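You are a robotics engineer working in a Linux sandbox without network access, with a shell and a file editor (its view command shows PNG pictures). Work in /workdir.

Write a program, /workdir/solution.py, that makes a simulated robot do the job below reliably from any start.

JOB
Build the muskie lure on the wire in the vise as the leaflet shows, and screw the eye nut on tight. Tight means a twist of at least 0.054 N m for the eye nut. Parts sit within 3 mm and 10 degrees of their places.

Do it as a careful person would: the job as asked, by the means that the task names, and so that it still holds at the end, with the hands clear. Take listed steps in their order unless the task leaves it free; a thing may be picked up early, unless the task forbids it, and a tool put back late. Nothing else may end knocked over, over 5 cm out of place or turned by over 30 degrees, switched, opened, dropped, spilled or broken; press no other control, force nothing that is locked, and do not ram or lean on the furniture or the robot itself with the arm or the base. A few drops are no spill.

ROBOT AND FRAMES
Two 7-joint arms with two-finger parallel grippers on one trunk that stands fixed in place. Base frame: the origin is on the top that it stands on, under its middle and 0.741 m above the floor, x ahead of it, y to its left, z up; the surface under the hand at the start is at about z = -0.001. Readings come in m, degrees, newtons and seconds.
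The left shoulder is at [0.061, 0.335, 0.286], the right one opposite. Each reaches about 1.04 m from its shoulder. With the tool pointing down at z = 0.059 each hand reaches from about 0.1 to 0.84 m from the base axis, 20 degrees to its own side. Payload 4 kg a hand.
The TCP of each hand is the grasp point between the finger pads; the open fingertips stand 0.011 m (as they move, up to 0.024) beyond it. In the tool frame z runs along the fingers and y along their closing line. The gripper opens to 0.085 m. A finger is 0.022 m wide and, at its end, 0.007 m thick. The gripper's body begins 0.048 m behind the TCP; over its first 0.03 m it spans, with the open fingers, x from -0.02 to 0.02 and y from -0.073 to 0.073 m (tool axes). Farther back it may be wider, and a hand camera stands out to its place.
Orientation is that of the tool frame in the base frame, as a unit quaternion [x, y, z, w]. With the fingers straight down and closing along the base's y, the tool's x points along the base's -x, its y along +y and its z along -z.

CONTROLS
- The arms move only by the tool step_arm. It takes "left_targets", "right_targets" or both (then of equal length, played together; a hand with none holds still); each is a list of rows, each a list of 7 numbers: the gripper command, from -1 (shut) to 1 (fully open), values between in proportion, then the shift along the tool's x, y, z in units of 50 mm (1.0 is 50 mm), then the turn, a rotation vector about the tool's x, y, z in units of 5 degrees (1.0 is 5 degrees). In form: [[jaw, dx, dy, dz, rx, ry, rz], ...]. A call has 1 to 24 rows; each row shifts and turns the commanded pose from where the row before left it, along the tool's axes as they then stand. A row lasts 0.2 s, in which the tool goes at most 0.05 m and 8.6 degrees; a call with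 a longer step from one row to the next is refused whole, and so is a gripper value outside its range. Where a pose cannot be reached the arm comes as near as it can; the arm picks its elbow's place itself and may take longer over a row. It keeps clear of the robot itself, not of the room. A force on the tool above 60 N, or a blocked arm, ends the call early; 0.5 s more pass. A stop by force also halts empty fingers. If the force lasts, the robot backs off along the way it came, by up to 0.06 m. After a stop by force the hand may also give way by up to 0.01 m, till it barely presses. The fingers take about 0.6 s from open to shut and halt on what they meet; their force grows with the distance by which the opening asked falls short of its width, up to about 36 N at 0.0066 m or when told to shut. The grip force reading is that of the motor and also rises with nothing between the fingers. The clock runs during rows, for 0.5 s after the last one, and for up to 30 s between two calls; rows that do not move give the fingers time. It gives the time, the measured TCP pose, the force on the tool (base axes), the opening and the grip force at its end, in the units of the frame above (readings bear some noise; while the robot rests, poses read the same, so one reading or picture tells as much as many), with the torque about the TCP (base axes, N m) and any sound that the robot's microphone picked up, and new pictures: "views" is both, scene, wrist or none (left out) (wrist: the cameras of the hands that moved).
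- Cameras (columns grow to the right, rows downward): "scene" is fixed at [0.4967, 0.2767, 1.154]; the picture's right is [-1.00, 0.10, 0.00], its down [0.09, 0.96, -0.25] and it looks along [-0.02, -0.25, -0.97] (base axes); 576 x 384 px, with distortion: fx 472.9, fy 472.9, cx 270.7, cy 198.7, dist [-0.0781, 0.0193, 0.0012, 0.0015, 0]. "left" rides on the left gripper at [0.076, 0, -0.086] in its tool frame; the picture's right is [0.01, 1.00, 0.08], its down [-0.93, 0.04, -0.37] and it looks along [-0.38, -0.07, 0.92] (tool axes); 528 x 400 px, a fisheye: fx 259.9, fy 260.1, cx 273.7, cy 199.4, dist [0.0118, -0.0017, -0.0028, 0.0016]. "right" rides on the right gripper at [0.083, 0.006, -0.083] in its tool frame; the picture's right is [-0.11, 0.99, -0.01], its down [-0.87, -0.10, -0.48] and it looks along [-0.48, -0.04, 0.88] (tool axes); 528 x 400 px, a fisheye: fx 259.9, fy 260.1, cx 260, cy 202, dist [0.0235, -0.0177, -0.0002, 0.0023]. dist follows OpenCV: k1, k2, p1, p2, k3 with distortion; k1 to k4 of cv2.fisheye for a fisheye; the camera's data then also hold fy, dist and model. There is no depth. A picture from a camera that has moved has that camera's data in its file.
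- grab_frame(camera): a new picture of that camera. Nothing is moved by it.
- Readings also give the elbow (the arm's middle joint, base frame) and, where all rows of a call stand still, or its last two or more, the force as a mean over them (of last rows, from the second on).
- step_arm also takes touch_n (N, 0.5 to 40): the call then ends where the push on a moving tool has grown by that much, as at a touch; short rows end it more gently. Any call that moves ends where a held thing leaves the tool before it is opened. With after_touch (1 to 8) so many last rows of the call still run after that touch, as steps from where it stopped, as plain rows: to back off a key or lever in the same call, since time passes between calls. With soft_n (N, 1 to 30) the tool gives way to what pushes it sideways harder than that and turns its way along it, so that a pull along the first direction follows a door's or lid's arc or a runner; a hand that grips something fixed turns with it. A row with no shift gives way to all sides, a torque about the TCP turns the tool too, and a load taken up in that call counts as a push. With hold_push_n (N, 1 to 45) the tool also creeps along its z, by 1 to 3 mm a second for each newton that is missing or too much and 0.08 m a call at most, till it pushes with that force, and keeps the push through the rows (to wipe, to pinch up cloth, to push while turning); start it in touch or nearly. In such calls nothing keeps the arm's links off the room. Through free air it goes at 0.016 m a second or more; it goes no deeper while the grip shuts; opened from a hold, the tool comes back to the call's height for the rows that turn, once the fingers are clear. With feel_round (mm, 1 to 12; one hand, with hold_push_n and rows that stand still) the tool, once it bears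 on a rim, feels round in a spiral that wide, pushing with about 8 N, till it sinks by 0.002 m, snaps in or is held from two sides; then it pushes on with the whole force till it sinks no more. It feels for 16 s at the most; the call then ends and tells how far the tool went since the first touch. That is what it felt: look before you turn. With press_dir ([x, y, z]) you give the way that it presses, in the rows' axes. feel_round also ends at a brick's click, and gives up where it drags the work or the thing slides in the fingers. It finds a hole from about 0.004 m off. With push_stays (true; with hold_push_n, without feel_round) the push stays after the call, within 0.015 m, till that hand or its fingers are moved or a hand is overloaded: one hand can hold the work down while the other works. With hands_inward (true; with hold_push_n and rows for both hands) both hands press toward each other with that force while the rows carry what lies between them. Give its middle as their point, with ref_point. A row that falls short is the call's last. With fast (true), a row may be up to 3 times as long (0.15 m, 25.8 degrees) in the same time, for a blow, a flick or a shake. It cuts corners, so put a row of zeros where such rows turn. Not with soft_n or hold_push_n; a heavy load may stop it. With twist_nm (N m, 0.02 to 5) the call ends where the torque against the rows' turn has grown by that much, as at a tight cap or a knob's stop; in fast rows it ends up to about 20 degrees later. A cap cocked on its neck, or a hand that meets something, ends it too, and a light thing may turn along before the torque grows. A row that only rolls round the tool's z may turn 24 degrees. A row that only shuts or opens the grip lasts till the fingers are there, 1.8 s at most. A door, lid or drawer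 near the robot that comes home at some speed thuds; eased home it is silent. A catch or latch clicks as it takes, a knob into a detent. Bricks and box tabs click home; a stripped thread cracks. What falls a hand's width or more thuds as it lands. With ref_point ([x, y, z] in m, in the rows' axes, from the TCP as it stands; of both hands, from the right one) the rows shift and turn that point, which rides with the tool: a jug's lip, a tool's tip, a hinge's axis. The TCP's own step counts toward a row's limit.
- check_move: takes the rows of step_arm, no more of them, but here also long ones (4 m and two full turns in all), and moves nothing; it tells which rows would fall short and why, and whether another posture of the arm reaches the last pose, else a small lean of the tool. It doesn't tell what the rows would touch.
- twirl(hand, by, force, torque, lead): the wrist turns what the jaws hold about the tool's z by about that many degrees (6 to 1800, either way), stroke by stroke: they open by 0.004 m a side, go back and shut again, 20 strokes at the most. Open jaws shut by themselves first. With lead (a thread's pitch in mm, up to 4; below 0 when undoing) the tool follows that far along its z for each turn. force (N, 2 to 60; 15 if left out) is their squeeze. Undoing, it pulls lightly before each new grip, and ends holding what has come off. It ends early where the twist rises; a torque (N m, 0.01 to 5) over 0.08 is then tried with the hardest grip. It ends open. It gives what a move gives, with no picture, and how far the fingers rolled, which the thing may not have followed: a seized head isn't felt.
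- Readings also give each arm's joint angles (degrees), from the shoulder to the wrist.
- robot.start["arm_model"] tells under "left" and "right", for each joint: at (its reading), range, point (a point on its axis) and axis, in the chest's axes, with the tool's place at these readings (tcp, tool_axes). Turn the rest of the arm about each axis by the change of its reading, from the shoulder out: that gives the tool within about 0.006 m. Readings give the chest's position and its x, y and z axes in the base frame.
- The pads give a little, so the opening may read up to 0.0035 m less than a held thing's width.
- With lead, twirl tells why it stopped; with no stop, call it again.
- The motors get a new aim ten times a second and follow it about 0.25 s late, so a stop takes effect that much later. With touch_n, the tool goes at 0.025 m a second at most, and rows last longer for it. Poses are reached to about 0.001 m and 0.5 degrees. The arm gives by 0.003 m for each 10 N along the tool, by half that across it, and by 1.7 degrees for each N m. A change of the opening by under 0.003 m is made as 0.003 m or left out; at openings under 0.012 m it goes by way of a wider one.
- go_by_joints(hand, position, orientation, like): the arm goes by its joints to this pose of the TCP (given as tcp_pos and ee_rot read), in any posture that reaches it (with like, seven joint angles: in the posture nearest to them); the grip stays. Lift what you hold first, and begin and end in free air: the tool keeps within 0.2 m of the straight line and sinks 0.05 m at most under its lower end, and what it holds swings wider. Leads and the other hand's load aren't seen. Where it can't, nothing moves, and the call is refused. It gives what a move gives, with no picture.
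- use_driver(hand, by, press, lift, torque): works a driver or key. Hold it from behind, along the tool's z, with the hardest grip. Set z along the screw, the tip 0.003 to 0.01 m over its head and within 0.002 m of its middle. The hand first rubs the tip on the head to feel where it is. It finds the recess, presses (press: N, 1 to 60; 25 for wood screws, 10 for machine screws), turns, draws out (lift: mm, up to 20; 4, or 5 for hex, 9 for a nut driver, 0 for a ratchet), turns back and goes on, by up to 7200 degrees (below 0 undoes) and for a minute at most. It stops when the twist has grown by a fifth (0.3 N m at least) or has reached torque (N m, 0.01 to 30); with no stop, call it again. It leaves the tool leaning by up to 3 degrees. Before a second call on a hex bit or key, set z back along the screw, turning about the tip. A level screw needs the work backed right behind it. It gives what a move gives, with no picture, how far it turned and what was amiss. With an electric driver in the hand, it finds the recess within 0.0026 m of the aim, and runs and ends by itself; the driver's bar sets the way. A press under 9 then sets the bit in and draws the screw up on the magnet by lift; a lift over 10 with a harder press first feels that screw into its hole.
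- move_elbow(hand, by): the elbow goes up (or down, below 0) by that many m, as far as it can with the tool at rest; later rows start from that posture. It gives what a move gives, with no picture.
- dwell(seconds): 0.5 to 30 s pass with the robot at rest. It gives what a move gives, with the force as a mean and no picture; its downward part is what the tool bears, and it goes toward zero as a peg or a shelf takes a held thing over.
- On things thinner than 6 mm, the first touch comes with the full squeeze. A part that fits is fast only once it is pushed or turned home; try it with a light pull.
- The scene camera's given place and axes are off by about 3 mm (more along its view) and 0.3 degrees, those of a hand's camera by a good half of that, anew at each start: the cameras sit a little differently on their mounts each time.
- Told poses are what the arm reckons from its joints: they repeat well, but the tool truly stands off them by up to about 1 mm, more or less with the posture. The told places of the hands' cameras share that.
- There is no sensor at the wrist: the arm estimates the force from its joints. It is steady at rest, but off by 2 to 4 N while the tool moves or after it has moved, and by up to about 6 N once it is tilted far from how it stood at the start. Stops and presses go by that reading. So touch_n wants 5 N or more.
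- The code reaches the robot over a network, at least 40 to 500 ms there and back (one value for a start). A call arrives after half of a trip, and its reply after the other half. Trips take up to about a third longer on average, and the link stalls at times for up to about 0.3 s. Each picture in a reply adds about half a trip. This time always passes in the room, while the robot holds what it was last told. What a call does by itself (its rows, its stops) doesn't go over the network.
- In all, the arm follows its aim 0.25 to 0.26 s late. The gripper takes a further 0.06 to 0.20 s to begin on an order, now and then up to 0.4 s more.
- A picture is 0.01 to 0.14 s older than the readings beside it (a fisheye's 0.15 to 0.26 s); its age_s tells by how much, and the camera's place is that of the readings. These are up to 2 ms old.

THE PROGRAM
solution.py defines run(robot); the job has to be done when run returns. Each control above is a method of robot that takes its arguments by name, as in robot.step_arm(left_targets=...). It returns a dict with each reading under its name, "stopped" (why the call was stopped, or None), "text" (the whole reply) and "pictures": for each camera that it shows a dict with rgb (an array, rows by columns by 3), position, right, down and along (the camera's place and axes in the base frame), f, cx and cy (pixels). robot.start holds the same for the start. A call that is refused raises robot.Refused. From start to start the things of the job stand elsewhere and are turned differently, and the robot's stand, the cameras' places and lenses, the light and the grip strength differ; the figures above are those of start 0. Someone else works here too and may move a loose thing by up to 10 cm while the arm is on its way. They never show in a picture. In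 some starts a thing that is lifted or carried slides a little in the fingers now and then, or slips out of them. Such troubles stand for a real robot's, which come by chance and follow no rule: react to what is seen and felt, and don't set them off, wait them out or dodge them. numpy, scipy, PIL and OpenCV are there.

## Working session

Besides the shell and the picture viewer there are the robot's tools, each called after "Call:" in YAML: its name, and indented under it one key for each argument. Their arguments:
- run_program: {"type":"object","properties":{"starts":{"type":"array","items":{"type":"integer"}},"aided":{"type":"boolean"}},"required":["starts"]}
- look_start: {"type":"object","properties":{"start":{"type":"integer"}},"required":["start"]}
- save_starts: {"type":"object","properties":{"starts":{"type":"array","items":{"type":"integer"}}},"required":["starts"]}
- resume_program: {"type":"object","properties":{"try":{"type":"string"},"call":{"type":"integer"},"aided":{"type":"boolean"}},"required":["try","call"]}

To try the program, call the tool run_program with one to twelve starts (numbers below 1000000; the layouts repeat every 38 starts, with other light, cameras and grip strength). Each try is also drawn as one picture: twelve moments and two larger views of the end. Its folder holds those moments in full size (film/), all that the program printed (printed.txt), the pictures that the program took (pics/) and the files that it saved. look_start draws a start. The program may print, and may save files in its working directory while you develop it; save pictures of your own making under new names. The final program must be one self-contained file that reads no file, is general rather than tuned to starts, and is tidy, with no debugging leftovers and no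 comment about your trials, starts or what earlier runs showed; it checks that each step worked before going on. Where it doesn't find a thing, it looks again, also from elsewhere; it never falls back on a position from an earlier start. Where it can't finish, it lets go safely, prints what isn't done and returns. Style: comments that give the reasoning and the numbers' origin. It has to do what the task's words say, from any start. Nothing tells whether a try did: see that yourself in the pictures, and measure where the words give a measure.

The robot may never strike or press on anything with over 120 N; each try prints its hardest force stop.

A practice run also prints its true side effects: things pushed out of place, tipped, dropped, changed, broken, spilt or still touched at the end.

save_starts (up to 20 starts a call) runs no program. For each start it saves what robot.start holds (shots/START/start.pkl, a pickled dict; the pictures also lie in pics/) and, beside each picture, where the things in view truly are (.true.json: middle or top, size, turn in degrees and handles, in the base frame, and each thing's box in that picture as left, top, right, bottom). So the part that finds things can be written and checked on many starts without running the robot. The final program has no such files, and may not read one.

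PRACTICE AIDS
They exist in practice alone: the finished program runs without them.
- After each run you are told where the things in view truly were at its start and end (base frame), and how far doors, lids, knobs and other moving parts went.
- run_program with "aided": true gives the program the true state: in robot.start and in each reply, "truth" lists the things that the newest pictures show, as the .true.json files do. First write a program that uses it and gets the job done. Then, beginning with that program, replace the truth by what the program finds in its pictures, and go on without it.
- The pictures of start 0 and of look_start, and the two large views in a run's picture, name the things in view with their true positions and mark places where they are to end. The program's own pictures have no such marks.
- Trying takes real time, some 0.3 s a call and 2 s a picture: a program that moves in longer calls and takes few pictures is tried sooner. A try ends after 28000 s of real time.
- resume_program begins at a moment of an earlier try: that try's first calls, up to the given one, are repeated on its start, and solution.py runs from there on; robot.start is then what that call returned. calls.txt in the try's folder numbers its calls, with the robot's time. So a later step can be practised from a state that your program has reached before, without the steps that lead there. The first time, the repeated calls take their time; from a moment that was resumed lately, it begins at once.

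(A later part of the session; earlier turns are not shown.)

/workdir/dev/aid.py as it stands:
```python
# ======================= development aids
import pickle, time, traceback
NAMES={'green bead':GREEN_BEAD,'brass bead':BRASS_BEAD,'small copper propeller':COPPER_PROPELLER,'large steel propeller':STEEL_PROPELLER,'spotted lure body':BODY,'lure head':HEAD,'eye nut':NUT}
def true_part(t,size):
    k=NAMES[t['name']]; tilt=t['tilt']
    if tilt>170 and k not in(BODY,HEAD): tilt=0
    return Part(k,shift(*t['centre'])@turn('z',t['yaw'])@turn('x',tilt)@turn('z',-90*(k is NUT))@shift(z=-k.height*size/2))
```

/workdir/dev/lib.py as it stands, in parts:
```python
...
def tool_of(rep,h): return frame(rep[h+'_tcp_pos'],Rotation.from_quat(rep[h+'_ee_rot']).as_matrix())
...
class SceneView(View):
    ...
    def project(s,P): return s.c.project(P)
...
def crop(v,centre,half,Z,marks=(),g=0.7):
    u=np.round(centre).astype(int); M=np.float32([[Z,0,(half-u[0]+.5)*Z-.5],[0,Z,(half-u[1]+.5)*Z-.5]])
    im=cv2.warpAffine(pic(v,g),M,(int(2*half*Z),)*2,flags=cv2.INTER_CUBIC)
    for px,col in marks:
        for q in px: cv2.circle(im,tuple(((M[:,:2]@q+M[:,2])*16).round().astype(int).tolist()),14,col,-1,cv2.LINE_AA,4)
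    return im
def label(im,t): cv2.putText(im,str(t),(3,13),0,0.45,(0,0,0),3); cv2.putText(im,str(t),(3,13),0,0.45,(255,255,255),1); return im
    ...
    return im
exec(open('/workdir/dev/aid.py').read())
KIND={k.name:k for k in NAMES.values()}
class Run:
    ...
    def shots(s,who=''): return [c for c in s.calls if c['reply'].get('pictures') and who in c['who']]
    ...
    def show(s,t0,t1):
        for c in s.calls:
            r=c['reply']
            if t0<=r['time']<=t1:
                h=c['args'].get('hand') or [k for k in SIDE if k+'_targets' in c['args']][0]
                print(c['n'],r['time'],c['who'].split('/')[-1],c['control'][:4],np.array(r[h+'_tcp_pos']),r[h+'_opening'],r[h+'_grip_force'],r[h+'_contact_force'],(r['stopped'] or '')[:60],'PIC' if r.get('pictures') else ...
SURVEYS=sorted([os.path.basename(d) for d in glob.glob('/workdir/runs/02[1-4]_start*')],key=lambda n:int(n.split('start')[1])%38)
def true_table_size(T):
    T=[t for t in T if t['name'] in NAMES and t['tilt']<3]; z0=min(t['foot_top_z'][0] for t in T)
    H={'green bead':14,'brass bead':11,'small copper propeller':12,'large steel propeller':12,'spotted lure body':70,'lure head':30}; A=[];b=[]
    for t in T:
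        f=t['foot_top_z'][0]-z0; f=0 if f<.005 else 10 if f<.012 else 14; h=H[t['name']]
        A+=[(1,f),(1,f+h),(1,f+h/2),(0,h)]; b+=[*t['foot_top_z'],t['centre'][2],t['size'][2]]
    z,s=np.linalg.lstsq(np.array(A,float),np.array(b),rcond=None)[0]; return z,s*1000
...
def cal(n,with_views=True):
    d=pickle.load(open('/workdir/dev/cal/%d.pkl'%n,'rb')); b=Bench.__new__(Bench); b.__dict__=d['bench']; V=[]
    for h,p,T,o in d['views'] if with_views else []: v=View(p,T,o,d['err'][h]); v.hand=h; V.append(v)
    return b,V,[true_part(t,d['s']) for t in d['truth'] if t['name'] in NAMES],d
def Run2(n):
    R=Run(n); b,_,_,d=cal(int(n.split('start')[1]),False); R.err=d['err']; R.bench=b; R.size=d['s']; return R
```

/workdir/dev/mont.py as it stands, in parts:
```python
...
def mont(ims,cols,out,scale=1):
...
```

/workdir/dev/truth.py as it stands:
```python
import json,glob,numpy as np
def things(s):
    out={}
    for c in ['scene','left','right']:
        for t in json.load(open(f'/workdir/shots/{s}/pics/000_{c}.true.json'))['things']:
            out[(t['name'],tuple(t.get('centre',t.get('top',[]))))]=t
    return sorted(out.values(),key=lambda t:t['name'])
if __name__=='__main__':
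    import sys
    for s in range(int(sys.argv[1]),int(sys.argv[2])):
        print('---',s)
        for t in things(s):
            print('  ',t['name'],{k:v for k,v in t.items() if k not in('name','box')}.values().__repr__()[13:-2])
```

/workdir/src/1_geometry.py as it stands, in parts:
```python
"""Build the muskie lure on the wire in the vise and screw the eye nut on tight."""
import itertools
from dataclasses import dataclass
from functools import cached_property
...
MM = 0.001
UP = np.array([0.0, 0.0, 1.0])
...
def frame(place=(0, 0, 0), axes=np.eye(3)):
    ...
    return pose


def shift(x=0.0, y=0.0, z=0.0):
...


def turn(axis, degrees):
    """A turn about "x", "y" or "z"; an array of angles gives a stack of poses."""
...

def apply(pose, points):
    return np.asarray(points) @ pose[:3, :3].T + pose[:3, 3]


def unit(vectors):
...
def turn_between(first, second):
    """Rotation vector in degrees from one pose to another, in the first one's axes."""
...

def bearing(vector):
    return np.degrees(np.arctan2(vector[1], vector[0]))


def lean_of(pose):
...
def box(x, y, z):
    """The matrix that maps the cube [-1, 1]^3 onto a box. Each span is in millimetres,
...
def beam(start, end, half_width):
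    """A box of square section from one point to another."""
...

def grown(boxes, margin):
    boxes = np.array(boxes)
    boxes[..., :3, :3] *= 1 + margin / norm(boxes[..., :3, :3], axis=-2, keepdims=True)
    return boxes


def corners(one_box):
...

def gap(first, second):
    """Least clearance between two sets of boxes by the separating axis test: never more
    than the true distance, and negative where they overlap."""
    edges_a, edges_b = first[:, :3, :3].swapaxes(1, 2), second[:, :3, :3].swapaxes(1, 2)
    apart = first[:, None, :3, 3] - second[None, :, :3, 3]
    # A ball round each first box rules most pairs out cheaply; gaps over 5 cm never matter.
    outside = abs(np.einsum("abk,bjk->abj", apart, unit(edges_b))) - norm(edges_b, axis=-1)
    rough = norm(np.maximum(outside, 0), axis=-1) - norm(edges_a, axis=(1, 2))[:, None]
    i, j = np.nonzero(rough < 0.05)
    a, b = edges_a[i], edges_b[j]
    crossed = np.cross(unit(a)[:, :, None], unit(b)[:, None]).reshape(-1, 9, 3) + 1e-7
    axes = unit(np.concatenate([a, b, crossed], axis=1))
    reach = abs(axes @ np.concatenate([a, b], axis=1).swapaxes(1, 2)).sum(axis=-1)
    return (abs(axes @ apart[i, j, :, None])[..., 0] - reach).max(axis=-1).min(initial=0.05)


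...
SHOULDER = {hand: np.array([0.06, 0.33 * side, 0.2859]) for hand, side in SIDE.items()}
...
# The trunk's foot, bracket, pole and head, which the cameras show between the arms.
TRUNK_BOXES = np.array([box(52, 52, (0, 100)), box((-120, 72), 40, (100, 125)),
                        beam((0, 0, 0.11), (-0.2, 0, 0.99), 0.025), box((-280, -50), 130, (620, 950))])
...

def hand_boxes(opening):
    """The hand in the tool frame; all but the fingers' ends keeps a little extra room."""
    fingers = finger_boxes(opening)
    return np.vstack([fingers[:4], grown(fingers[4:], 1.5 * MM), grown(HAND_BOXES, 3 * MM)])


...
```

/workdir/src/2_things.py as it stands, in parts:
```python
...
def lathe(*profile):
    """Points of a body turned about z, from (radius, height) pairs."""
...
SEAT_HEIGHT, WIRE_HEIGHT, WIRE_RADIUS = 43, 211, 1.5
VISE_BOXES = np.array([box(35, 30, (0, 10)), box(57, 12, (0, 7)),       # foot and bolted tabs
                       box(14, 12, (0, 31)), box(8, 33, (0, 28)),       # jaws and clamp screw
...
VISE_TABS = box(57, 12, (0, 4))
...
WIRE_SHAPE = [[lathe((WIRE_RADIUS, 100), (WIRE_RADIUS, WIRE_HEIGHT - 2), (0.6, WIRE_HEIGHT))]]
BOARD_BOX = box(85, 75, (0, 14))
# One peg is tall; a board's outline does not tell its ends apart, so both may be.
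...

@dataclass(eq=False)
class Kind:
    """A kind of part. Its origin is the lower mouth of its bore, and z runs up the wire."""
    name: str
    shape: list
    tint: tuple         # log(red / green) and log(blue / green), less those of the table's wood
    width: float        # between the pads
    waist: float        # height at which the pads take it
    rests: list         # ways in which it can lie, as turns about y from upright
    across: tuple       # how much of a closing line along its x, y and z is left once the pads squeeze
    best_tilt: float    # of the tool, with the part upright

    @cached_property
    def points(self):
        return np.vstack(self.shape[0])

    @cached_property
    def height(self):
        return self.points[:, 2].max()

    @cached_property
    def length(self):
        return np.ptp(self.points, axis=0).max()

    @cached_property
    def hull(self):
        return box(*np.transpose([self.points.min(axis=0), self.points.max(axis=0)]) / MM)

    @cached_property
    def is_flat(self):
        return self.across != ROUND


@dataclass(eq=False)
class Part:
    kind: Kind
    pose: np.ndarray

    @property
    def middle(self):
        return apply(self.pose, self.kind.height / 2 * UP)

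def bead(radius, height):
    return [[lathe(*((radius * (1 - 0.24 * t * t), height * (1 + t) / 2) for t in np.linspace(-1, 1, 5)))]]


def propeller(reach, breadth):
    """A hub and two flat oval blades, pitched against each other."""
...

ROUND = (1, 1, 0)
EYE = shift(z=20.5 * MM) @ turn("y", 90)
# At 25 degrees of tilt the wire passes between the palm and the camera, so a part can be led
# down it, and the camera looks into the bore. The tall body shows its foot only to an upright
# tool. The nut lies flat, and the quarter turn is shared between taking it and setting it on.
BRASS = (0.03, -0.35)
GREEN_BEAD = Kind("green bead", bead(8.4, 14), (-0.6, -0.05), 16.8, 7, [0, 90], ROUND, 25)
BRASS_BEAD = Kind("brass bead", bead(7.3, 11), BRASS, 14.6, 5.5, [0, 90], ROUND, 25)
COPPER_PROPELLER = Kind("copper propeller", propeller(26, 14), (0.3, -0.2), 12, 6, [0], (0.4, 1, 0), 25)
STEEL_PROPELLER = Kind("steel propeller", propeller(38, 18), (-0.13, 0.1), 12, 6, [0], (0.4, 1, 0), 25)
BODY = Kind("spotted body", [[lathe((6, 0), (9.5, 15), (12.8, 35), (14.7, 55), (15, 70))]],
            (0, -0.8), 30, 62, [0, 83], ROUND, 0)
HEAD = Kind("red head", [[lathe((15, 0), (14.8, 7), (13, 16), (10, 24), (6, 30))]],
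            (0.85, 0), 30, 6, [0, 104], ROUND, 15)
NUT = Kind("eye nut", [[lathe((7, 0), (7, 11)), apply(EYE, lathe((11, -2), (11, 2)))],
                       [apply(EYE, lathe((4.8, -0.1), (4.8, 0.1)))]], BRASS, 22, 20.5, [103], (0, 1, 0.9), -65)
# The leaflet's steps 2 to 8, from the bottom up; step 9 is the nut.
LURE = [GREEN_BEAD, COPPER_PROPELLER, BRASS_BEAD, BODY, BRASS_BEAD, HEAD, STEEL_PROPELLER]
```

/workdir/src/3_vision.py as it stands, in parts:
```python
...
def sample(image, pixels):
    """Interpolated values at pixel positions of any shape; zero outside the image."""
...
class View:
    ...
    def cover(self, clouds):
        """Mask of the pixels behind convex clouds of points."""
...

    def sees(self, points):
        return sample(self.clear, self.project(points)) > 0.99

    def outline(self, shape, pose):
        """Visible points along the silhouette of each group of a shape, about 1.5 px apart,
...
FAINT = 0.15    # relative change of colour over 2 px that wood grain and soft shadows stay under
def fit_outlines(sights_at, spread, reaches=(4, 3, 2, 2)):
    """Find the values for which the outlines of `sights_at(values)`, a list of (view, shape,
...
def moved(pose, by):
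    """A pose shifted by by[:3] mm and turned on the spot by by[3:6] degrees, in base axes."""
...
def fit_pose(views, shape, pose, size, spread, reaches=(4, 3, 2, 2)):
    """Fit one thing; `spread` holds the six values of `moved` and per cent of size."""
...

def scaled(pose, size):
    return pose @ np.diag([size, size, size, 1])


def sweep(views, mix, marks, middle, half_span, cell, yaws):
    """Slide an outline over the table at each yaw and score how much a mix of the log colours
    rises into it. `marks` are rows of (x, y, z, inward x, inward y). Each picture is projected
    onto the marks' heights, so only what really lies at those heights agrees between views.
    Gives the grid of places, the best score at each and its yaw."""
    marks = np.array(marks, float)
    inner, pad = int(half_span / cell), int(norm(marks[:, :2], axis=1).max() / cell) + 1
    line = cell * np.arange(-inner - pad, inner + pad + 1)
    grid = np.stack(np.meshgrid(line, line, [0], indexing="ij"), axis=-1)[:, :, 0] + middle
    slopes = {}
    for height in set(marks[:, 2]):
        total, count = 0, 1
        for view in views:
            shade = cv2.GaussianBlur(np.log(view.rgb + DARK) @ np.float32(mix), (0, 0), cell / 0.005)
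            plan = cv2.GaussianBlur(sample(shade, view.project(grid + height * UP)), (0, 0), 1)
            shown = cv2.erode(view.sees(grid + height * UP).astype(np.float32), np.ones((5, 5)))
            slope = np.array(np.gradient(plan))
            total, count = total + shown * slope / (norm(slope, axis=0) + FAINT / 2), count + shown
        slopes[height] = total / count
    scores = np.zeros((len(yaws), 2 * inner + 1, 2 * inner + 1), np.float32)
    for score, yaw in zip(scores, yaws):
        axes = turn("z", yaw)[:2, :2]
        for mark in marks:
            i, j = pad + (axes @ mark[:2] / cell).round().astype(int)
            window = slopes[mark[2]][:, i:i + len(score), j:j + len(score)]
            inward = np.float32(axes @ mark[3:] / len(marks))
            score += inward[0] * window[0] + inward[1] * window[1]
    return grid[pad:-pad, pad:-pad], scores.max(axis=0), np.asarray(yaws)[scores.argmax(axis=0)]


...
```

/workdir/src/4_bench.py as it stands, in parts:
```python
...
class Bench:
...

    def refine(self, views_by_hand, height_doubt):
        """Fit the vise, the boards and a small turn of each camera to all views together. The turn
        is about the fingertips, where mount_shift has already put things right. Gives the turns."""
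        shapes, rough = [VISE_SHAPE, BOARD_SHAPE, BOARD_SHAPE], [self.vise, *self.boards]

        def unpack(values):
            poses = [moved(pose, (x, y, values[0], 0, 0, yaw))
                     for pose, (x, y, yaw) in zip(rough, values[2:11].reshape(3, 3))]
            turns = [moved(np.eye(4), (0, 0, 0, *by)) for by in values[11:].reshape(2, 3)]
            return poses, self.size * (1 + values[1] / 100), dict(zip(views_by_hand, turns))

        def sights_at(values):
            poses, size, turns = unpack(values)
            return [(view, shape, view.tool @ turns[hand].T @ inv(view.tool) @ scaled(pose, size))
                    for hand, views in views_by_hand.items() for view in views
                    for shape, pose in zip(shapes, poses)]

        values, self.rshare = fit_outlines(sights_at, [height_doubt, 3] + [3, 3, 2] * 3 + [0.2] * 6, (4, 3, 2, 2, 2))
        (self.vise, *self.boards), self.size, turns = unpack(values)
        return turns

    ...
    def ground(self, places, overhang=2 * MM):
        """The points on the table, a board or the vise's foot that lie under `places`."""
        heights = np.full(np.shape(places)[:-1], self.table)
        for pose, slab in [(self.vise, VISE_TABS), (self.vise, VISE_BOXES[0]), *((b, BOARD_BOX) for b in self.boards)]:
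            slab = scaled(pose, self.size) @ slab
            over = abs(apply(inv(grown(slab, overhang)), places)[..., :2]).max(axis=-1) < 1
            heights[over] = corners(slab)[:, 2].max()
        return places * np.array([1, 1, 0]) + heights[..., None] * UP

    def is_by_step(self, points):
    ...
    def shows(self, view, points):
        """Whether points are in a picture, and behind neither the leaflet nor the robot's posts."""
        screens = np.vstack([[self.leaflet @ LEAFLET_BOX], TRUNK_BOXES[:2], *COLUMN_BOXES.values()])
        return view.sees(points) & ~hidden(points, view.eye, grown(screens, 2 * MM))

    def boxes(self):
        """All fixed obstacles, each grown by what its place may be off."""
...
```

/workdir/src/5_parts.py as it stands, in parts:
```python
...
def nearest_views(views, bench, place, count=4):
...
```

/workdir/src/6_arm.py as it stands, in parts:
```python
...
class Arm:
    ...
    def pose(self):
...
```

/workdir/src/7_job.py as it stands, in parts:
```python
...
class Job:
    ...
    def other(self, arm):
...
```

```bash
cd /workdir/dev && cat > g1.py <<'E'
exec(open('lib.py').read())
ims=[]
for n,k,i in [(5,HEAD,0),(6,COPPER_PROPELLER,0),(11,BRASS_BEAD,0),(11,NUT,0),(15,COPPER_PROPELLER,0),(19,NUT,0),(20,GREEN_BEAD,0),(23,NUT,0),(26,BRASS_BEAD,0),(32,COPPER_PROPELLER,0),(35,BRASS_BEAD,0),(35,BRASS_BEAD,1)]:
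    b,V,P,d=cal(n); p=[p for p in P if p.kind is k][i]
    print(n,k.name,p.middle.round(3),'lean %.0f'%lean_of(p.pose),'in vise frame',(apply(inv(b.vise),p.middle)*1e3).round(),'dist',[round(norm((p.middle-s)[:2]),3) for s in SHOULDER.values()])
    for v in nearest_views(V,b,p.middle,2): ims.append(label(crop(v,v.project(p.middle),52,2,[([v.project(p.middle)],(255,0,255))]),n))
mont(ims,6,'../view/a.png')
E
python3 g1.py
```

```text
5 red head [ 0.344 -0.009  0.017] lean 17 in vise frame [-55. -20.  20.] dist [np.float64(0.443), np.float64(0.428)]
6 copper propeller [ 0.999 -0.07  -0.001] lean 0 in vise frame [-384.   21.    9.] dist [np.float64(1.021), np.float64(0.974)]
11 brass bead [0.693 0.115 0.008] lean 0 in vise frame [23.  7. 12.] dist [np.float64(0.669), np.float64(0.774)]
11 eye nut [ 0.721  0.064 -0.002] lean 103 in vise frame [ 53. -42.   2.] dist [np.float64(0.713), np.float64(0.77)]
15 copper propeller [1.019 0.22  0.006] lean 0 in vise frame [371. -77.   7.] dist [np.float64(0.965), np.float64(1.106)]
19 eye nut [ 0.107 -0.075 -0.   ] lean 88 in vise frame [-25.  40.   8.] dist [np.float64(0.407), np.float64(0.26)]
20 green bead [ 0.3    0.179 -0.001] lean 0 in vise frame [45. 22.  8.] dist [np.float64(0.284), np.float64(0.563)]
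23 eye nut [0.57  0.167 0.004] lean 78 in vise frame [-39.  14.   9.] dist [np.float64(0.535), np.float64(0.711)]
26 brass bead [0.034 0.061 0.004] lean 0 in vise frame [ 18. 199.   7.] dist [np.float64(0.27), np.float64(0.392)]
32 copper propeller [0.273 0.128 0.01 ] lean 34 in vise frame [45. 18. 11.] dist [np.float64(0.294), np.float64(0.505)]
35 brass bead [ 0.676 -0.039  0.007] lean 0 in vise frame [-33.  -7.  16.] dist [np.float64(0.718), np.float64(0.681)]
35 brass bead [ 0.744  0.081 -0.003] lean 0 in vise frame [ -80. -137.    6.] dist [np.float64(0.728), np.float64(0.798)]
```

View /workdir/view/a.png

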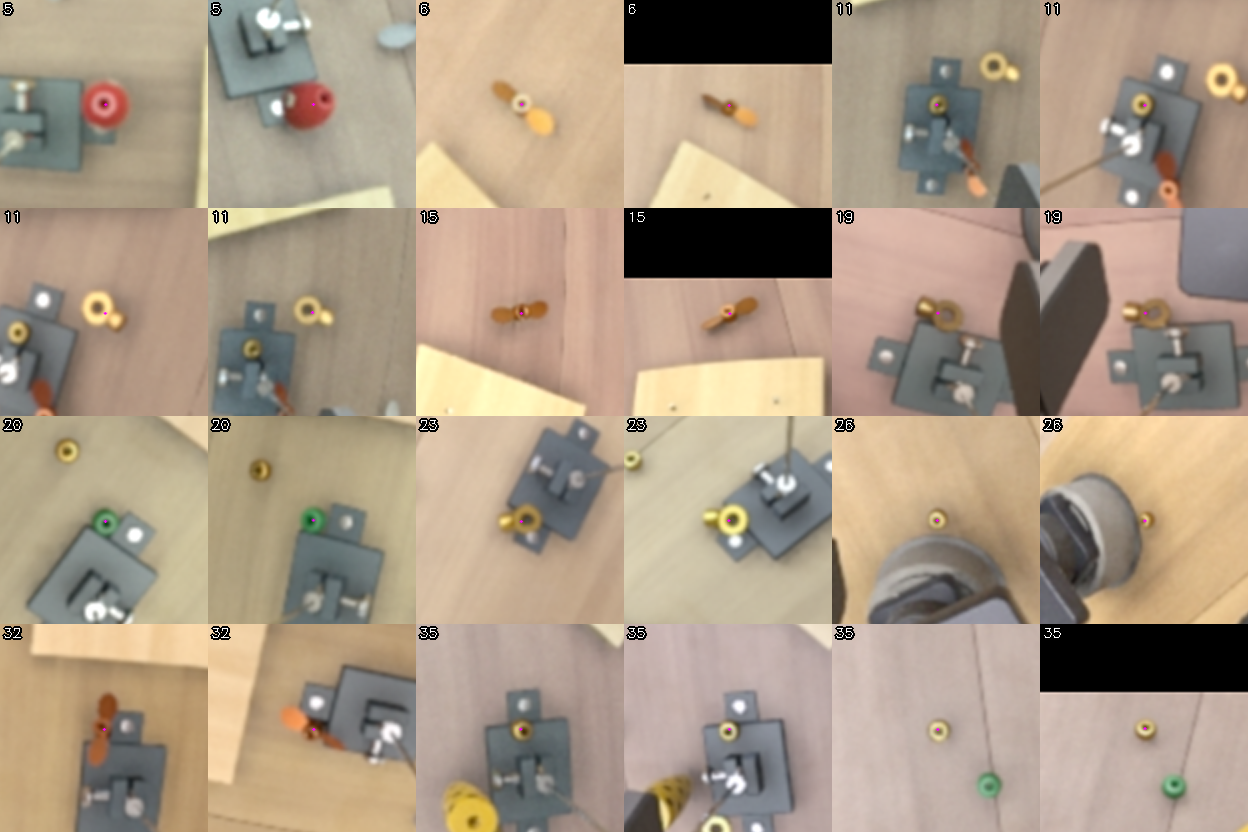

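```bash
cd /workdir && cp -r src /tmp/src_ctx4 && python3 - <<'E'
import re
def sub(f,a,b,n=1):
    s=open(f).read(); assert s.count(a)>=1,(f,a); open(f,'w').write(s.replace(a,b) if n==0 else s.replace(a,b,n))
def between(f,a,b,new):
    s=open(f).read(); i=s.index(a); j=s.index(b,i) if b else len(s); open(f,'w').write(s[:i]+new+s[j:])
g='src/1_geometry.py'
sub(g,'import itertools\n','import copy\nimport itertools\nfrom collections import Counter\n')
sub(g,'''def grown(boxes''','''def post(radius, heights):
    """Four boxes that make an eight-sided post."""
    return turn("z", [0, 45, 90, 135]) @ box(radius, radius * np.tan(np.pi / 8), heights)


def grown(boxes''')
between(g,'TRUNK_BOXES =','\n\ndef hand_boxes','''TRUNK_BOXES = np.array([*post(52, (0, 100)), box((-120, 72), 40, (100, 125)),
                        beam((0, 0, 0.11), (-0.2, 0, 0.99), 0.025), box((-280, -50), 130, (620, 950))])
COLUMN_BOXES = np.array([shift(*place[:2]) @ piece for place in SHOULDER.values()
                         for piece in (box(50, 50, (0, 350)), box(62, 62, (-10, 8)))])
''')
sub(g,'''def gap(first''','''def heights_of(boxes):
    """The lowest and the highest level of each box."""
    half = abs(boxes[:, 2, :3]).sum(axis=1)
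    return boxes[:, 2, 3] - half, boxes[:, 2, 3] + half


def gap(first''')
sub(g,'''def bearing(''','''def are_close(first, second, metres, degrees):
    return norm((first - second)[:3, 3]) < metres and norm(turn_between(first, second)) < degrees


def bearing(''')
t='src/2_things.py'
between(t,'VISE_BOXES =','BOARD_BOX =','''VISE_FOOT, VISE_TABS = box(35, 30, (0, 10)), box(57, 12, (0, 4))
VISE_BOXES = np.array([VISE_FOOT, VISE_TABS, box(52, 4.5, (0, 7)),      # with the tabs' bolts
                       box(14, 12, (0, 31)), box(7, 33, (0, 26)),       # jaws and clamp screw
                       box(9, 7, (0, SEAT_HEIGHT))])                    # the wire's eye and stop
WIRE_BOX = box(WIRE_RADIUS, WIRE_RADIUS, (0, WIRE_HEIGHT))
VISE_SHAPE = [[corners(VISE_FOOT), corners(VISE_TABS)], [lathe((6.5, SEAT_HEIGHT - 2), (6.5, SEAT_HEIGHT))]]
''')
between(t,'@dataclass(eq=False)\nclass Kind','def bead(','''@dataclass(eq=False)
class Kind:
    """A kind of part. Its origin is the lower mouth of its bore, and z runs up the wire."""
    name: str
    shape: list
    tint: tuple         # log(red / green) and log(blue / green), less those of the table's wood
    width: float        # between the pads
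    pinches: list       # (x, z) at which the pads take it; all but the first are for tight corners
    rests: list         # ways in which it can lie, as turns about y from upright
    best_tilt: float    # of the tool, with the part upright
    across: tuple = (1, 1, 0)   # how much of a closing line along its x, y and z outlasts the squeeze
    reversible: bool = False    # whether both its ends are alike

    @cached_property
    def points(self):
        return np.vstack(self.shape[0])

    @cached_property
    def height(self):
        return self.points[:, 2].max()

    @cached_property
    def length(self):
        return np.ptp(self.points, axis=0).max()

    @cached_property
    def hull(self):
        return box(*np.transpose([self.points.min(axis=0), self.points.max(axis=0)]) / MM)

    @cached_property
    def is_flat(self):
        return self.across[0] < 1


@dataclass(eq=False)
class Part:
    kind: Kind
    pose: np.ndarray
    size: float

    def moved_by(self, move):
        return Part(self.kind, move @ self.pose, self.size)

    def pinch(self, number=0):
        x, z = self.kind.pinches[number]
        return apply(self.model, (MM * x, 0, MM * z))

    @property
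    def model(self):
        return scaled(self.pose, self.size)

    @property
    def middle(self):
        return apply(self.model, self.kind.height / 2 * UP)

    @property
    def points(self):
        return apply(self.model, self.kind.points)

    @property
    def bottom(self):
        return self.points[:, 2].min()

    @property
    def hull(self):
        return self.model @ self.kind.hull

    @property
    def width(self):
        return MM * self.kind.width * self.size

    @property
    def is_propped(self):
        """Whether it leans on something."""
        return min(abs(lean_of(self.pose) - lean) for lean in self.kind.rests) > 4


''')
between(t,'ROUND = (1, 1, 0)','', '''EYE = shift(z=20.5 * MM) @ turn("y", 90)
NUT_SHAPE = [[lathe((7, 0), (7, 11)), apply(EYE, lathe((11, -2), (11, 2)))],
             [apply(EYE, lathe((4.8, -0.1), (4.8, 0.1)))]]   # the second group is its hole
BRASS = (0.03, -0.35)
# At 25 degrees of tilt the wire passes between the palm and the camera, so a part can be led
# down it, and the camera looks into the bore. The tall body shows its foot only to an upright
# tool. The nut lies flat, and the quarter turn is shared between taking it and setting it on.
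GREEN_BEAD = Kind("green bead", bead(8.4, 14), (-0.6, -0.05), 16.8, [(0, 7), (0, 11)], [0, 90], 25, reversible=True)
BRASS_BEAD = Kind("brass bead", bead(7.3, 11), BRASS, 14.6, [(0, 5.5), (0, 9)], [0, 90], 25, reversible=True)
COPPER_PROPELLER = Kind("copper propeller", propeller(26, 14), (0.3, -0.2), 12,
                        [(0, 6), (15, 6), (-15, 6)], [0], 25, across=(0.4, 1, 0), reversible=True)
STEEL_PROPELLER = Kind("steel propeller", propeller(38, 18), (-0.13, 0.1), 12,
                       [(0, 6), (21, 6), (-21, 6)], [0], 25, across=(0.4, 1, 0), reversible=True)
BODY = Kind("spotted body", [[lathe((6, 0), (9.5, 15), (12.8, 35), (14.7, 55), (15, 70))]],
            (0, -0.8), 30, [(0, 62), (0, 40)], [0, 83], 0)
HEAD = Kind("red head", [[lathe((15, 0), (14.8, 7), (13, 16), (10, 24), (6, 30))]],
            (0.85, 0), 30, [(0, 6), (0, 13)], [0, 104], 15)
NUT = Kind("eye nut", NUT_SHAPE, BRASS, 22, [(0, 20.5), (0, 6)], [103], -65, across=(0, 1, 0.9))
PROPELLERS = COPPER_PROPELLER, STEEL_PROPELLER
# The leaflet's steps 2 to 9, from the bottom up.
LURE = [GREEN_BEAD, COPPER_PROPELLER, BRASS_BEAD, BODY, BRASS_BEAD, HEAD, STEEL_PROPELLER, NUT]


''')
v='src/3_vision.py'
sub(v,'''    def sees(self''','''    def without(self, part):
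        """This view with a part masked out."""
        masked = copy.copy(self)
        behind = self.cover(apply(part.model, piece) for piece in part.kind.shape[0])
        masked.clear = self.clear * (1 - cv2.dilate(behind, np.ones((5, 5))))
        return masked

    def sees(self''')
between(v,'def scaled(pose','def sweep(','')
sub(g,'def apply(pose','''def scaled(pose, size):
    return pose @ np.diag([size, size, size, 1])


def apply(pose''')
b='src/4_bench.py'
sub(b,'(self.vise, VISE_BOXES[0])','(self.vise, VISE_FOOT)')
sub(b,'TRUNK_BOXES[:2], *COLUMN_BOXES.values()]','TRUNK_BOXES[:5], COLUMN_BOXES]')
sub(b,'views_by_hand, height_doubt','views_by_hand'); sub(b,'[height_doubt, 3]','[4, 3]')
E
cat > src/5_parts.py <<'E'

# ---------------------------------------------------------------- finding the parts
LIKE_ENOUGH = 0.45   # parts rate 0.5 to 0.9 by `likeness`; knots, bolts and shadows stay under this
FITS = 0.35          # share of an outline that finds edges: twice this where it is right


def lattice(*lines):
    return np.stack(np.meshgrid(*lines, indexing="ij"), axis=-1)


def bore_shows(view, part, shifts):
    """From -1 to 1: whether a mouth of the bore that faces the camera is darker than its lip."""
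    facing = part.pose[:3, 2] @ unit(view.eye - part.pose[:3, 3])
    mouth = apply(part.model @ shift(z=part.kind.height * (facing > 0)), lathe((4.5, 0), (0.5, 0))[::3])
    lip, hole = np.hsplit(sample(view.tints, view.project(mouth + shifts[:, None]))[..., 2], 2)
    return facing ** 4 * np.clip((lip - hole) / FAINT - 1, -1, 1).mean(axis=1)


def likeness(views, part, shifts=np.zeros((1, 3))):
    """How well a part fits the pictures at each of some small shifts, up to about 1: across its
    outline the tint has to change towards the part's own, and there has to be an edge."""
    total, count = np.zeros(len(shifts)), 8   # a speck of a few pixels proves little
    tint = part.kind.tint
    trust = min(1.2 * norm(tint), 0.6)   # pale metal takes on the tint of what it mirrors
    for view, (group, inward) in itertools.product(views, zip(part.kind.shape, (1, -1))):
        points, _, normals = view.outline([group], part.model)
        if len(points):
            pixels = view.project(points + shifts[:, None])
            reach = inward * normals * np.clip(1.2 * MM * view.focal[0] / norm(points[0] - view.eye), 1.5, 2.5)
            across, along = (sample(view.tints, pixels - step) - sample(view.tints, pixels + step)
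                             for step in (reach, reach[:, ::-1] * (1, -1)))
            towards = across[..., :2] @ unit(tint) / (norm(across[..., :2], axis=-1) + norm(tint) / 5)
            edge = across ** 2 @ (4, 4, 1) / ((across ** 2 + 4 * along ** 2) @ (4, 4, 1) + FAINT ** 2)
            total += (trust * towards + (1 - trust) * edge).sum(axis=1)
            total += 0.15 * len(points) * bore_shows(view, part, shifts)
            count += len(points)
    return total / count


def likeliest(fits):
    return max(fits, key=lambda fit: fit[0], default=(0, None))


def fitted(views, part, spread, reaches):
    return Part(part.kind, fit_pose(views, part.kind.shape, part.pose, part.size, spread, reaches)[0], part.size)


def resting(kind, lean, size, place):
    """A part lying with its middle over a place, at all yaws that look different."""
    yaws = 1 if lean % 180 == 0 and not kind.is_flat else 180 if kind.reversible else 360
    for yaw in range(0, yaws, 15 if kind.length < 0.04 else 8):
        part = Part(kind, turn("z", yaw) @ turn("y", lean) @ shift(z=-size * kind.height / 2), size)
        yield part.moved_by(frame(place - part.bottom * UP))


def polish(views, bench, part):
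    """Likeness and part after fitting the outline. By a step, a part may lean on its edge."""
    level = fitted(views, part, (1.5, 1.5, 0, 0, 0, 6, 2), (3, 2, 2))
    fits = [(likeness(views, level)[0], level)]
    if bench.is_by_step(part.points):
        for reaches in (4, 3), (3, 2):
            part = fitted(views, part, (2, 2, 2, 12, 12, 6, 1), reaches)
            part = part.moved_by(shift(z=(bench.ground(part.points, -MM) - part.points)[:, 2].max()))
        part = fitted(views, part, (1.5, 1.5, 0, 0, 0, 3, 1), (2, 2))
        fits.append((likeness(views, part)[0] - 0.02, part))   # more freedom always fits a little better
    return likeliest(fits)


def match(views, bench, kind, place):
    """Likeness and part for the best fit near a place, in the four nearest views that show it."""
    line = np.arange(-1, 1.01, 0.1) * max(0.015, kind.length / 3)
    place, fits = bench.ground(place), []
    shifts = bench.ground(place + lattice(line, line, [0]).reshape(-1, 3)) - place
    views = sorted((view for view in views if bench.shows(view, place[None])[0]),
                   key=lambda view: norm(view.eye - place))[:4]
    for lean in kind.rests:
        rough = []
        for part in resting(kind, lean, bench.size, place):
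            scores = likeness(views, part, shifts)
            rough.append((scores.max(), part.moved_by(frame(shifts[scores.argmax()]))))
        fits.append(polish(views, bench, likeliest(rough)[1]))
    return likeliest(fits)


class Map:
    """The views laid flat on the table, in cells of 2 mm, out to `margin` beyond the boards."""

    def __init__(self, views, bench, margin):
        self.layers = []
        cells = lattice(*(np.arange(-half - margin, half + margin, 0.002) for half in (0.2, 0.38)), [0])
        self.places = bench.ground(apply(bench.middle, cells[:, :, 0]))
        lifted = self.places + 6 * MM * UP   # about the middle of the small parts
        for view in views:
            weight = np.float32(bench.shows(view, lifted) / norm(lifted - view.eye, axis=-1) ** 5)
            if weight.any():
                pixels = np.float32(view.project(lifted))
                tints = sample(view.tints, pixels)[..., :2]
                self.layers.append((view, pixels, tints - np.median(tints[weight > 0], axis=0), weight))

    def suspects(self, kind, known, count=5):
        """Small patches that have more of a part's tint than what is round them."""
        total, weights = 0, 1.0
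        for view, pixels, tints, weight in self.layers:
            taken = cv2.dilate(view.cover(part.points for part in known), np.ones((5, 5)))
            weight = weight * (1 - sample(taken, pixels))
            total, weights = total + weight * (tints @ np.float32(kind.tint)), weights + weight
        disc = cv2.getStructuringElement(cv2.MORPH_ELLIPSE, (21, 21) if kind.width > 20 else (13, 13))
        excess = cv2.morphologyEx(cv2.GaussianBlur(total / weights, (0, 0), 0.7), cv2.MORPH_TOPHAT, disc)
        excess = cv2.GaussianBlur(excess, (0, 0), kind.length / 0.008)
        peaks = excess == cv2.dilate(excess, np.ones((9, 9)))
        return self.places[peaks][np.argsort(-excess[peaks])[:count]]


def search(views, bench, kinds, known, margin):
    """Look for one part of each of `kinds`, away from the `known` ones. Plain ones go first, and
    their places are then ruled out for those that could be taken for them."""
    table, found = Map(views, bench, margin), []
    for kind in sorted(kinds, key=[BODY, HEAD, GREEN_BEAD, COPPER_PROPELLER, NUT, BRASS_BEAD, STEEL_PROPELLER].index):
        fits = [match(views, bench, kind, place) for place in table.suspects(kind, known + found)]
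        hulls = [inv(grown(other.hull, 2 * MM)) for other in known + found]
        score, part = likeliest(fit for fit in fits if all(abs(apply(hull, fit[1].middle)).max() > 1 for hull in hulls))
        if score > LIKE_ENOUGH:
            found.append(part)
    return found


def fit_in_hand(views, held):
    """The share of its outline that fits, and a held part as it now sits in the tool frame. The
    pads leave it free only to slide between them and to swing about the closing line."""
    pivot = frame(held.pinch())

    def fit(start, reaches):
        def part_at(by):
            return held.moved_by(moved(pivot, start + by) @ inv(pivot))

        by, share = fit_outlines(lambda by: [(view, held.kind.shape, view.tool @ part_at(by).model) for view in views],
                                 (1.2, 0.4, 1.2, 2, 4, 2), reaches)
        return share, part_at(by)

    fits = [fit(np.zeros(6), (6, 4, 3, 2))]
    if fits[0][0] < 1.5 * FITS:   # it has slid farther than one fit reaches
        for x, z, swing in itertools.product((-4, 0, 4), (-4, 0, 4), (-20, 0, 20)):
            share, part = fit(np.array([x, 0, z, 0, swing, 0]), (9, 6, 4, 3, 2))
            fits.append((share - 0.1 - abs(swing) / 400, part))
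    return likeliest(fits)


def fit_lure(views, bench, stack):
    """The share of their outlines that fits, and how far the vise and the parts on its wire are
    seen from where they were thought to be."""
    sights = []
    for view in views:
        for part in sorted(stack, key=lambda part: norm(part.middle - view.eye)):
            sights.append((view, part.kind.shape, part.model))
            view = view.without(part)
        sights.append((view, VISE_SHAPE, scaled(bench.vise, bench.size)))
    by, share = fit_outlines(lambda by: [(view, shape, frame(MM * by) @ model) for view, shape, model in sights],
                             (1.2, 1.2, 1.5), (6, 4, 3, 2))
    return share, MM * by


E
python3 - <<'E'
exec(open('/dev/stdin').read()) if 0 else None
def sub(f,a,b,n=1):
    s=open(f).read(); assert s.count(a)>=1,(f,a); open(f,'w').write(s.replace(a,b) if n==0 else s.replace(a,b,n))
sub('/workdir/dev/aid.py',"@shift(z=-k.height*size/2))","@shift(z=-k.height*size/2),size)")
E
cat > dev/ed.py <<'E'
def sub(f,a,b,n=1):
    f='/workdir/'+f; s=open(f).read(); assert s.count(a)>=1,(f,a); open(f,'w').write(s.replace(a,b) if n==0 else s.replace(a,b,n))
def between(f,a,b,new):
    f='/workdir/'+f; s=open(f).read(); i=s.index(a); j=s.index(b,i) if b else len(s); open(f,'w').write(s[:i]+new+s[j:])
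G,T,V,B,P,A,PL,J=['src/%s.py'%x for x in('1_geometry','2_things','3_vision','4_bench','5_parts','6_arm','7_plan','8_job')]
E
cat > dev/h3.py <<'E'
exec(open('lib.py').read())
ims=[]
for n in (0,1,2,3,7,8):
    R=Run2('021_start%d'%n); b=R.bench; last=None; out=''; out2=''
    def stack_of(names):
        z=b.table+SEAT_HEIGHT*MM*b.size; S=[]
        for nm in names: S.append(Part(KIND[nm],frame((*b.vise[:2,3],z),b.vise[:3,:3]),b.size)); z+=KIND[nm].height*b.size
        return S
    for c in R.shots():
        v=R.view(c); names=[x[0] for x in c['stack']]
        if c['held'] and 'find_tip' in c['who'] and c['nstack']!=last:
            name,hp=c['held'][v.hand]; last=c['nstack']; sh,h=fit_in_hand([v],Part(KIND[name],hp,b.size))
            s2,by=fit_lure([v.without(h.moved_by(v.tool))],b,stack_of(names))
            out+=' %.0f/%.0f(%.1f %.1f %.1f)'%(sh*100,s2*100,*by*1e3)
        if 'thread' in c['who'] and 'find_tip' not in c['who']:
            S=stack_of(names+[c['wanted'][0]])
            if S[-1].kind is NUT: continue
            s2,by=fit_lure([v],b,S); p=S[-1].moved_by(frame(by)); q,_,sh=fit_pose([v],p.kind.shape,p.pose,p.size,(.5,.5,.5,0,0,8,0),(6,4,2))
            nx=stack_of(names+[c['wanted'][0],LURE[len(S)].name])[-1].moved_by(frame(by)); q2,_,sh2=fit_pose([v],nx.kind.shape,nx.pose,p.size,(.5,.5,.5,0,0,8,0),(6,4,2))
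            out2+=' %.0f(%.1f %.1f %.1f)%.0f,%.0f/%.0f,%.0f'%(s2*100,*by*1e3,sh*100,100*likeness([v],Part(p.kind,q,p.size))[0],sh2*100,100*likeness([v],Part(nx.kind,q2,p.size))[0])+('y%.0f'%turn_between(p.pose,q)[2] if p.kind.is_flat else '')
    print(n,'size %.3f/%.3f'%(b.size,R.size),out); print('  ',out2)
E
cd dev && python3 h3.py
```

```text
0 size 1.022/1.027  85/74(0.3 0.6 0.2) 65/78(0.6 -0.6 0.2) 62/77(-0.1 0.4 0.1) 70/74(-0.1 -0.0 -0.0) 83/75(0.5 -0.4 0.3) 66/73(0.3 -0.2 0.4) 68/72(0.2 -0.4 0.8) 69/65(0.0 -0.4 0.8)
    73(0.1 0.4 0.4)66,66/36,13 69(0.3 0.2 0.9)76,81/25,52y-3 62(-0.0 -0.1 0.7)63,63/14,11 70(0.5 0.2 0.1)60,72/23,13 75(0.5 -0.7 -0.0)63,41/51,28 65(0.1 -0.7 0.7)50,72/20,8 68(0.3 -0.2 1.6)59,73/8,4y-0Traceback (most recent call last):
  File "/workdir/dev/h3.py", line 10, in <module>
    v=R.view(c); names=[x[0] for x in c['stack']]
  File "<string>", line 56, in view
IndexError: list index out of range
```

```bash
cd /workdir/dev && sed -i "s/    for c in R.shots():/    for c in R.shots('thread'):/" h3.py && python3 h3.py
```

```text
0 size 1.022/1.027  85/74(0.3 0.6 0.2) 65/78(0.6 -0.6 0.2) 62/77(-0.1 0.4 0.1) 70/74(-0.1 -0.0 -0.0) 83/75(0.5 -0.4 0.3) 66/73(0.3 -0.2 0.4) 68/72(0.2 -0.4 0.8) 69/65(0.0 -0.4 0.8)
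    73(0.1 0.4 0.4)66,66/36,13 69(0.3 0.2 0.9)76,81/25,52y-3 62(-0.0 -0.1 0.7)63,63/14,11 70(0.5 0.2 0.1)60,72/23,13 75(0.5 -0.7 -0.0)63,41/51,28 65(0.1 -0.7 0.7)50,72/20,8 68(0.3 -0.2 1.6)59,73/8,4y-0
1 size 1.006/1.011  88/66(-0.4 -0.1 0.0) 68/68(0.0 -0.0 0.0) 74/60(-0.3 -0.1 -0.0) 64/70(-0.2 -0.1 0.0) 71/70(-0.5 0.7 0.2) 66/71(-0.1 0.1 0.9) 67/65(0.2 -0.0 0.4)
    74(0.3 0.4 0.4)72,66/22,11 54(-0.0 -0.5 0.7)73,86/32,30y-7 62(0.4 -0.2 0.3)53,49/8,6 56(-1.0 -0.5 -0.4)75,67/6,4 71(-0.2 0.2 0.6)68,60/28,12 62(-0.3 0.2 0.6)58,67/19,29y-1
2 size 1.035/1.042  83/77(-0.2 -0.1 -0.2) 63/0(0.0 0.0 0.0) 82/47(-0.6 0.5 -0.0) 83/81(-0.5 -0.1 0.1) 76/75(-0.1 -0.1 0.1) 75/59(-0.1 0.6 0.3) 66/70(0.3 -0.8 0.1) 67/57(-0.5 0.3 1.1)
    61(0.4 0.4 -0.2)63,51/15,5 48(-0.1 0.1 0.8)72,87/37,33y-13 58(-0.2 -0.0 0.5)75,57/11,13 55(-0.8 0.2 -0.2)66,76/9,-2 75(-0.2 0.7 0.1)56,23/37,27 62(-0.0 0.5 2.2)71,74/17,19 63(0.1 -0.6 0.9)62,72/18,1y-1
3 size 0.930/0.940  95/64(-0.2 0.5 0.1) 80/67(-0.5 0.2 0.1) 80/69(-0.1 0.4 0.1) 79/65(-0.1 0.5 0.3) 87/70(-0.7 0.5 0.2) 69/67(-0.9 0.6 0.0) 46/68(0.7 -0.4 0.1) 75/60(-0.6 0.3 1.3)
    63(-0.0 0.0 0.7)62,67/29,20 70(0.1 0.8 0.8)73,84/33,24y-1 61(0.3 0.4 0.9)41,56/10,4 65(0.1 0.6 -0.3)59,58/2,11 70(-0.8 0.4 0.7)77,48/36,31 66(-0.3 0.2 0.2)68,62/19,6 54(0.2 0.9 0.1)61,59/35,10y-3
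7 size 1.039/1.043  90/66(-0.6 -0.5 0.0) 73/53(-0.1 0.2 -0.0) 79/64(-0.7 -1.1 0.2) 67/56(-0.5 -0.0 -0.0) 91/56(0.5 0.3 0.2) 75/70(-1.1 -0.5 -0.1) 64/64(0.2 -0.4 0.2) 56/51(-1.3 0.6 1.2)
    68(-0.8 -1.1 0.6)54,68/32,6 69(-1.4 -1.0 1.1)77,85/20,50y1 66(-0.9 -1.4 1.1)36,47/19,-1 67(-1.6 -0.4 -0.1)67,76/4,13 58(0.7 0.5 0.1)71,60/33,20 68(-1.2 -0.5 0.8)62,57/17,11 48(0.3 -0.7 0.3)42,56/20,7y-2
8 size 0.992/1.000  86/73(-0.3 -0.2 0.1) 73/83(-0.4 0.4 0.0) 72/75(-0.2 0.4 0.1) 56/76(-0.1 -0.5 0.3) 86/81(-0.6 0.5 0.3) 71/77(-0.5 0.1 0.3) 60/73(0.0 -0.7 0.3) 70/57(0.0 0.7 1.1)
    75(0.3 -0.7 -0.1)61,68/21,16 74(0.0 0.2 0.7)76,85/38,21y-1 68(-0.2 0.5 0.5)56,53/9,10 70(0.2 -1.0 0.2)60,65/4,12 78(-0.2 -0.3 0.8)76,16/40,17 75(0.0 -0.4 0.7)80,61/16,7 66(0.1 -0.2 1.2)59,79/19,-0y-2
```

```bash
cd /workdir/dev && cat > h4.py <<'E'
exec(open('lib.py').read())
for n in (0,1,2,3,7,8):
    R=Run2('021_start%d'%n); b=R.bench; vy=bearing(b.vise[:3,0])
    for nm in ('small copper propeller','large steel propeller'):
        o=[]
        for c in R.shots():
            for t in c['reply'].get('truth') or []:
                if t['name']==nm and norm(np.subtract(t['centre'],b.vise[:3,3])[:2])<.004:
                    x='%d:z%.0f y%.0f'%(c['nstack'],t['centre'][2]*1e3,(t['yaw']-vy+90)%180-90)
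                    if not o or o[-1].split(':')[1]!=x.split(':')[1]: o.append(x)
        k=NAMES[nm]; rel=[c for c in R.calls if 'thread' in c['who'] and c['held'] and list(c['held'].values())[0][0]==k.name]
        c=rel[-1]; h=list(c['held'])[0]; T=tool_of(c['reply'],h)@c['held'][h][1]
        print(n,nm[6:12],o,'released z %.0f yaw %.1f lean %.1f'%(T[2,3]*1e3+6,(bearing(T[:3,0])-vy+90)%180-90,lean_of(T)),c['reply'][h+'_contact_force'],rel[-2]['reply'][h+'_contact_force'])
E
python3 h4.py
```

```text
0 copper ['1:z246 y1', '1:z63 y-2'] released z 113 yaw 0.5 lean 0.2 [3.2, -0.7, -1.8] [5.1, -3.3, -0.2]
0 steel  ['6:z246 y1', '6:z201 y1'] released z 202 yaw -0.3 lean 0.2 [0.6, -0.6, 0.9] [1.1, -1.1, 0.4]
1 copper ['1:z233 y-0', '1:z53 y-6'] released z 89 yaw -0.4 lean 0.4 [1.0, -0.5, 1.5] [0.8, -0.4, 2.1]
1 steel  ['5:z233 y-1', '5:z178 y-2'] released z 179 yaw 0.2 lean 0.3 [-1.1, 1.3, 0.8] [-1.5, 0.6, 0.3]
2 copper ['1:z244 y0', '1:z230 y0', '1:z60 y-13', '2:z59 y-13'] released z 94 yaw -0.2 lean 0.1 [1.5, -1.5, 0.6] [1.8, 1.7, 1.9]
2 steel  ['6:z244 y0', '6:z199 y0'] released z 199 yaw 0.1 lean 0.1 [-1.6, 0.7, 0.0] [-1.1, 1.0, 1.5]
3 copper ['1:z216 y-1', '1:z50 y-1', '2:z49 y-1'] released z 51 yaw -0.2 lean 0.1 [-0.5, 4.1, -1.5] [-0.6, 4.1, -1.6]
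3 steel  ['6:z217 y-2', '6:z175 y-2'] released z 177 yaw 0.2 lean 0.5 [-1.6, 1.4, -0.5] [-1.7, 1.5, -0.7]
7 copper ['1:z241 y0', '1:z58 y1'] released z 107 yaw 0.2 lean 0.3 [-0.5, -0.6, -0.4] [-0.4, -0.6, -0.5]
7 steel  ['6:z241 y-2', '6:z198 y-2'] released z 198 yaw -0.2 lean 0.3 [-1.5, -0.7, 2.5] [-4.6, -2.9, 3.8]
8 copper ['1:z234 y-0', '1:z57 y-1', '2:z56 y-1'] released z 75 yaw -0.2 lean 0.1 [1.2, -1.5, -0.9] [1.3, -1.8, -1.2]
8 steel  ['6:z234 y-0', '6:z190 y-1', '7:z190 y37'] released z 191 yaw 0.1 lean 0.3 [-0.1, 0.5, -2.4] [0.3, 0.3, -2.7]
```

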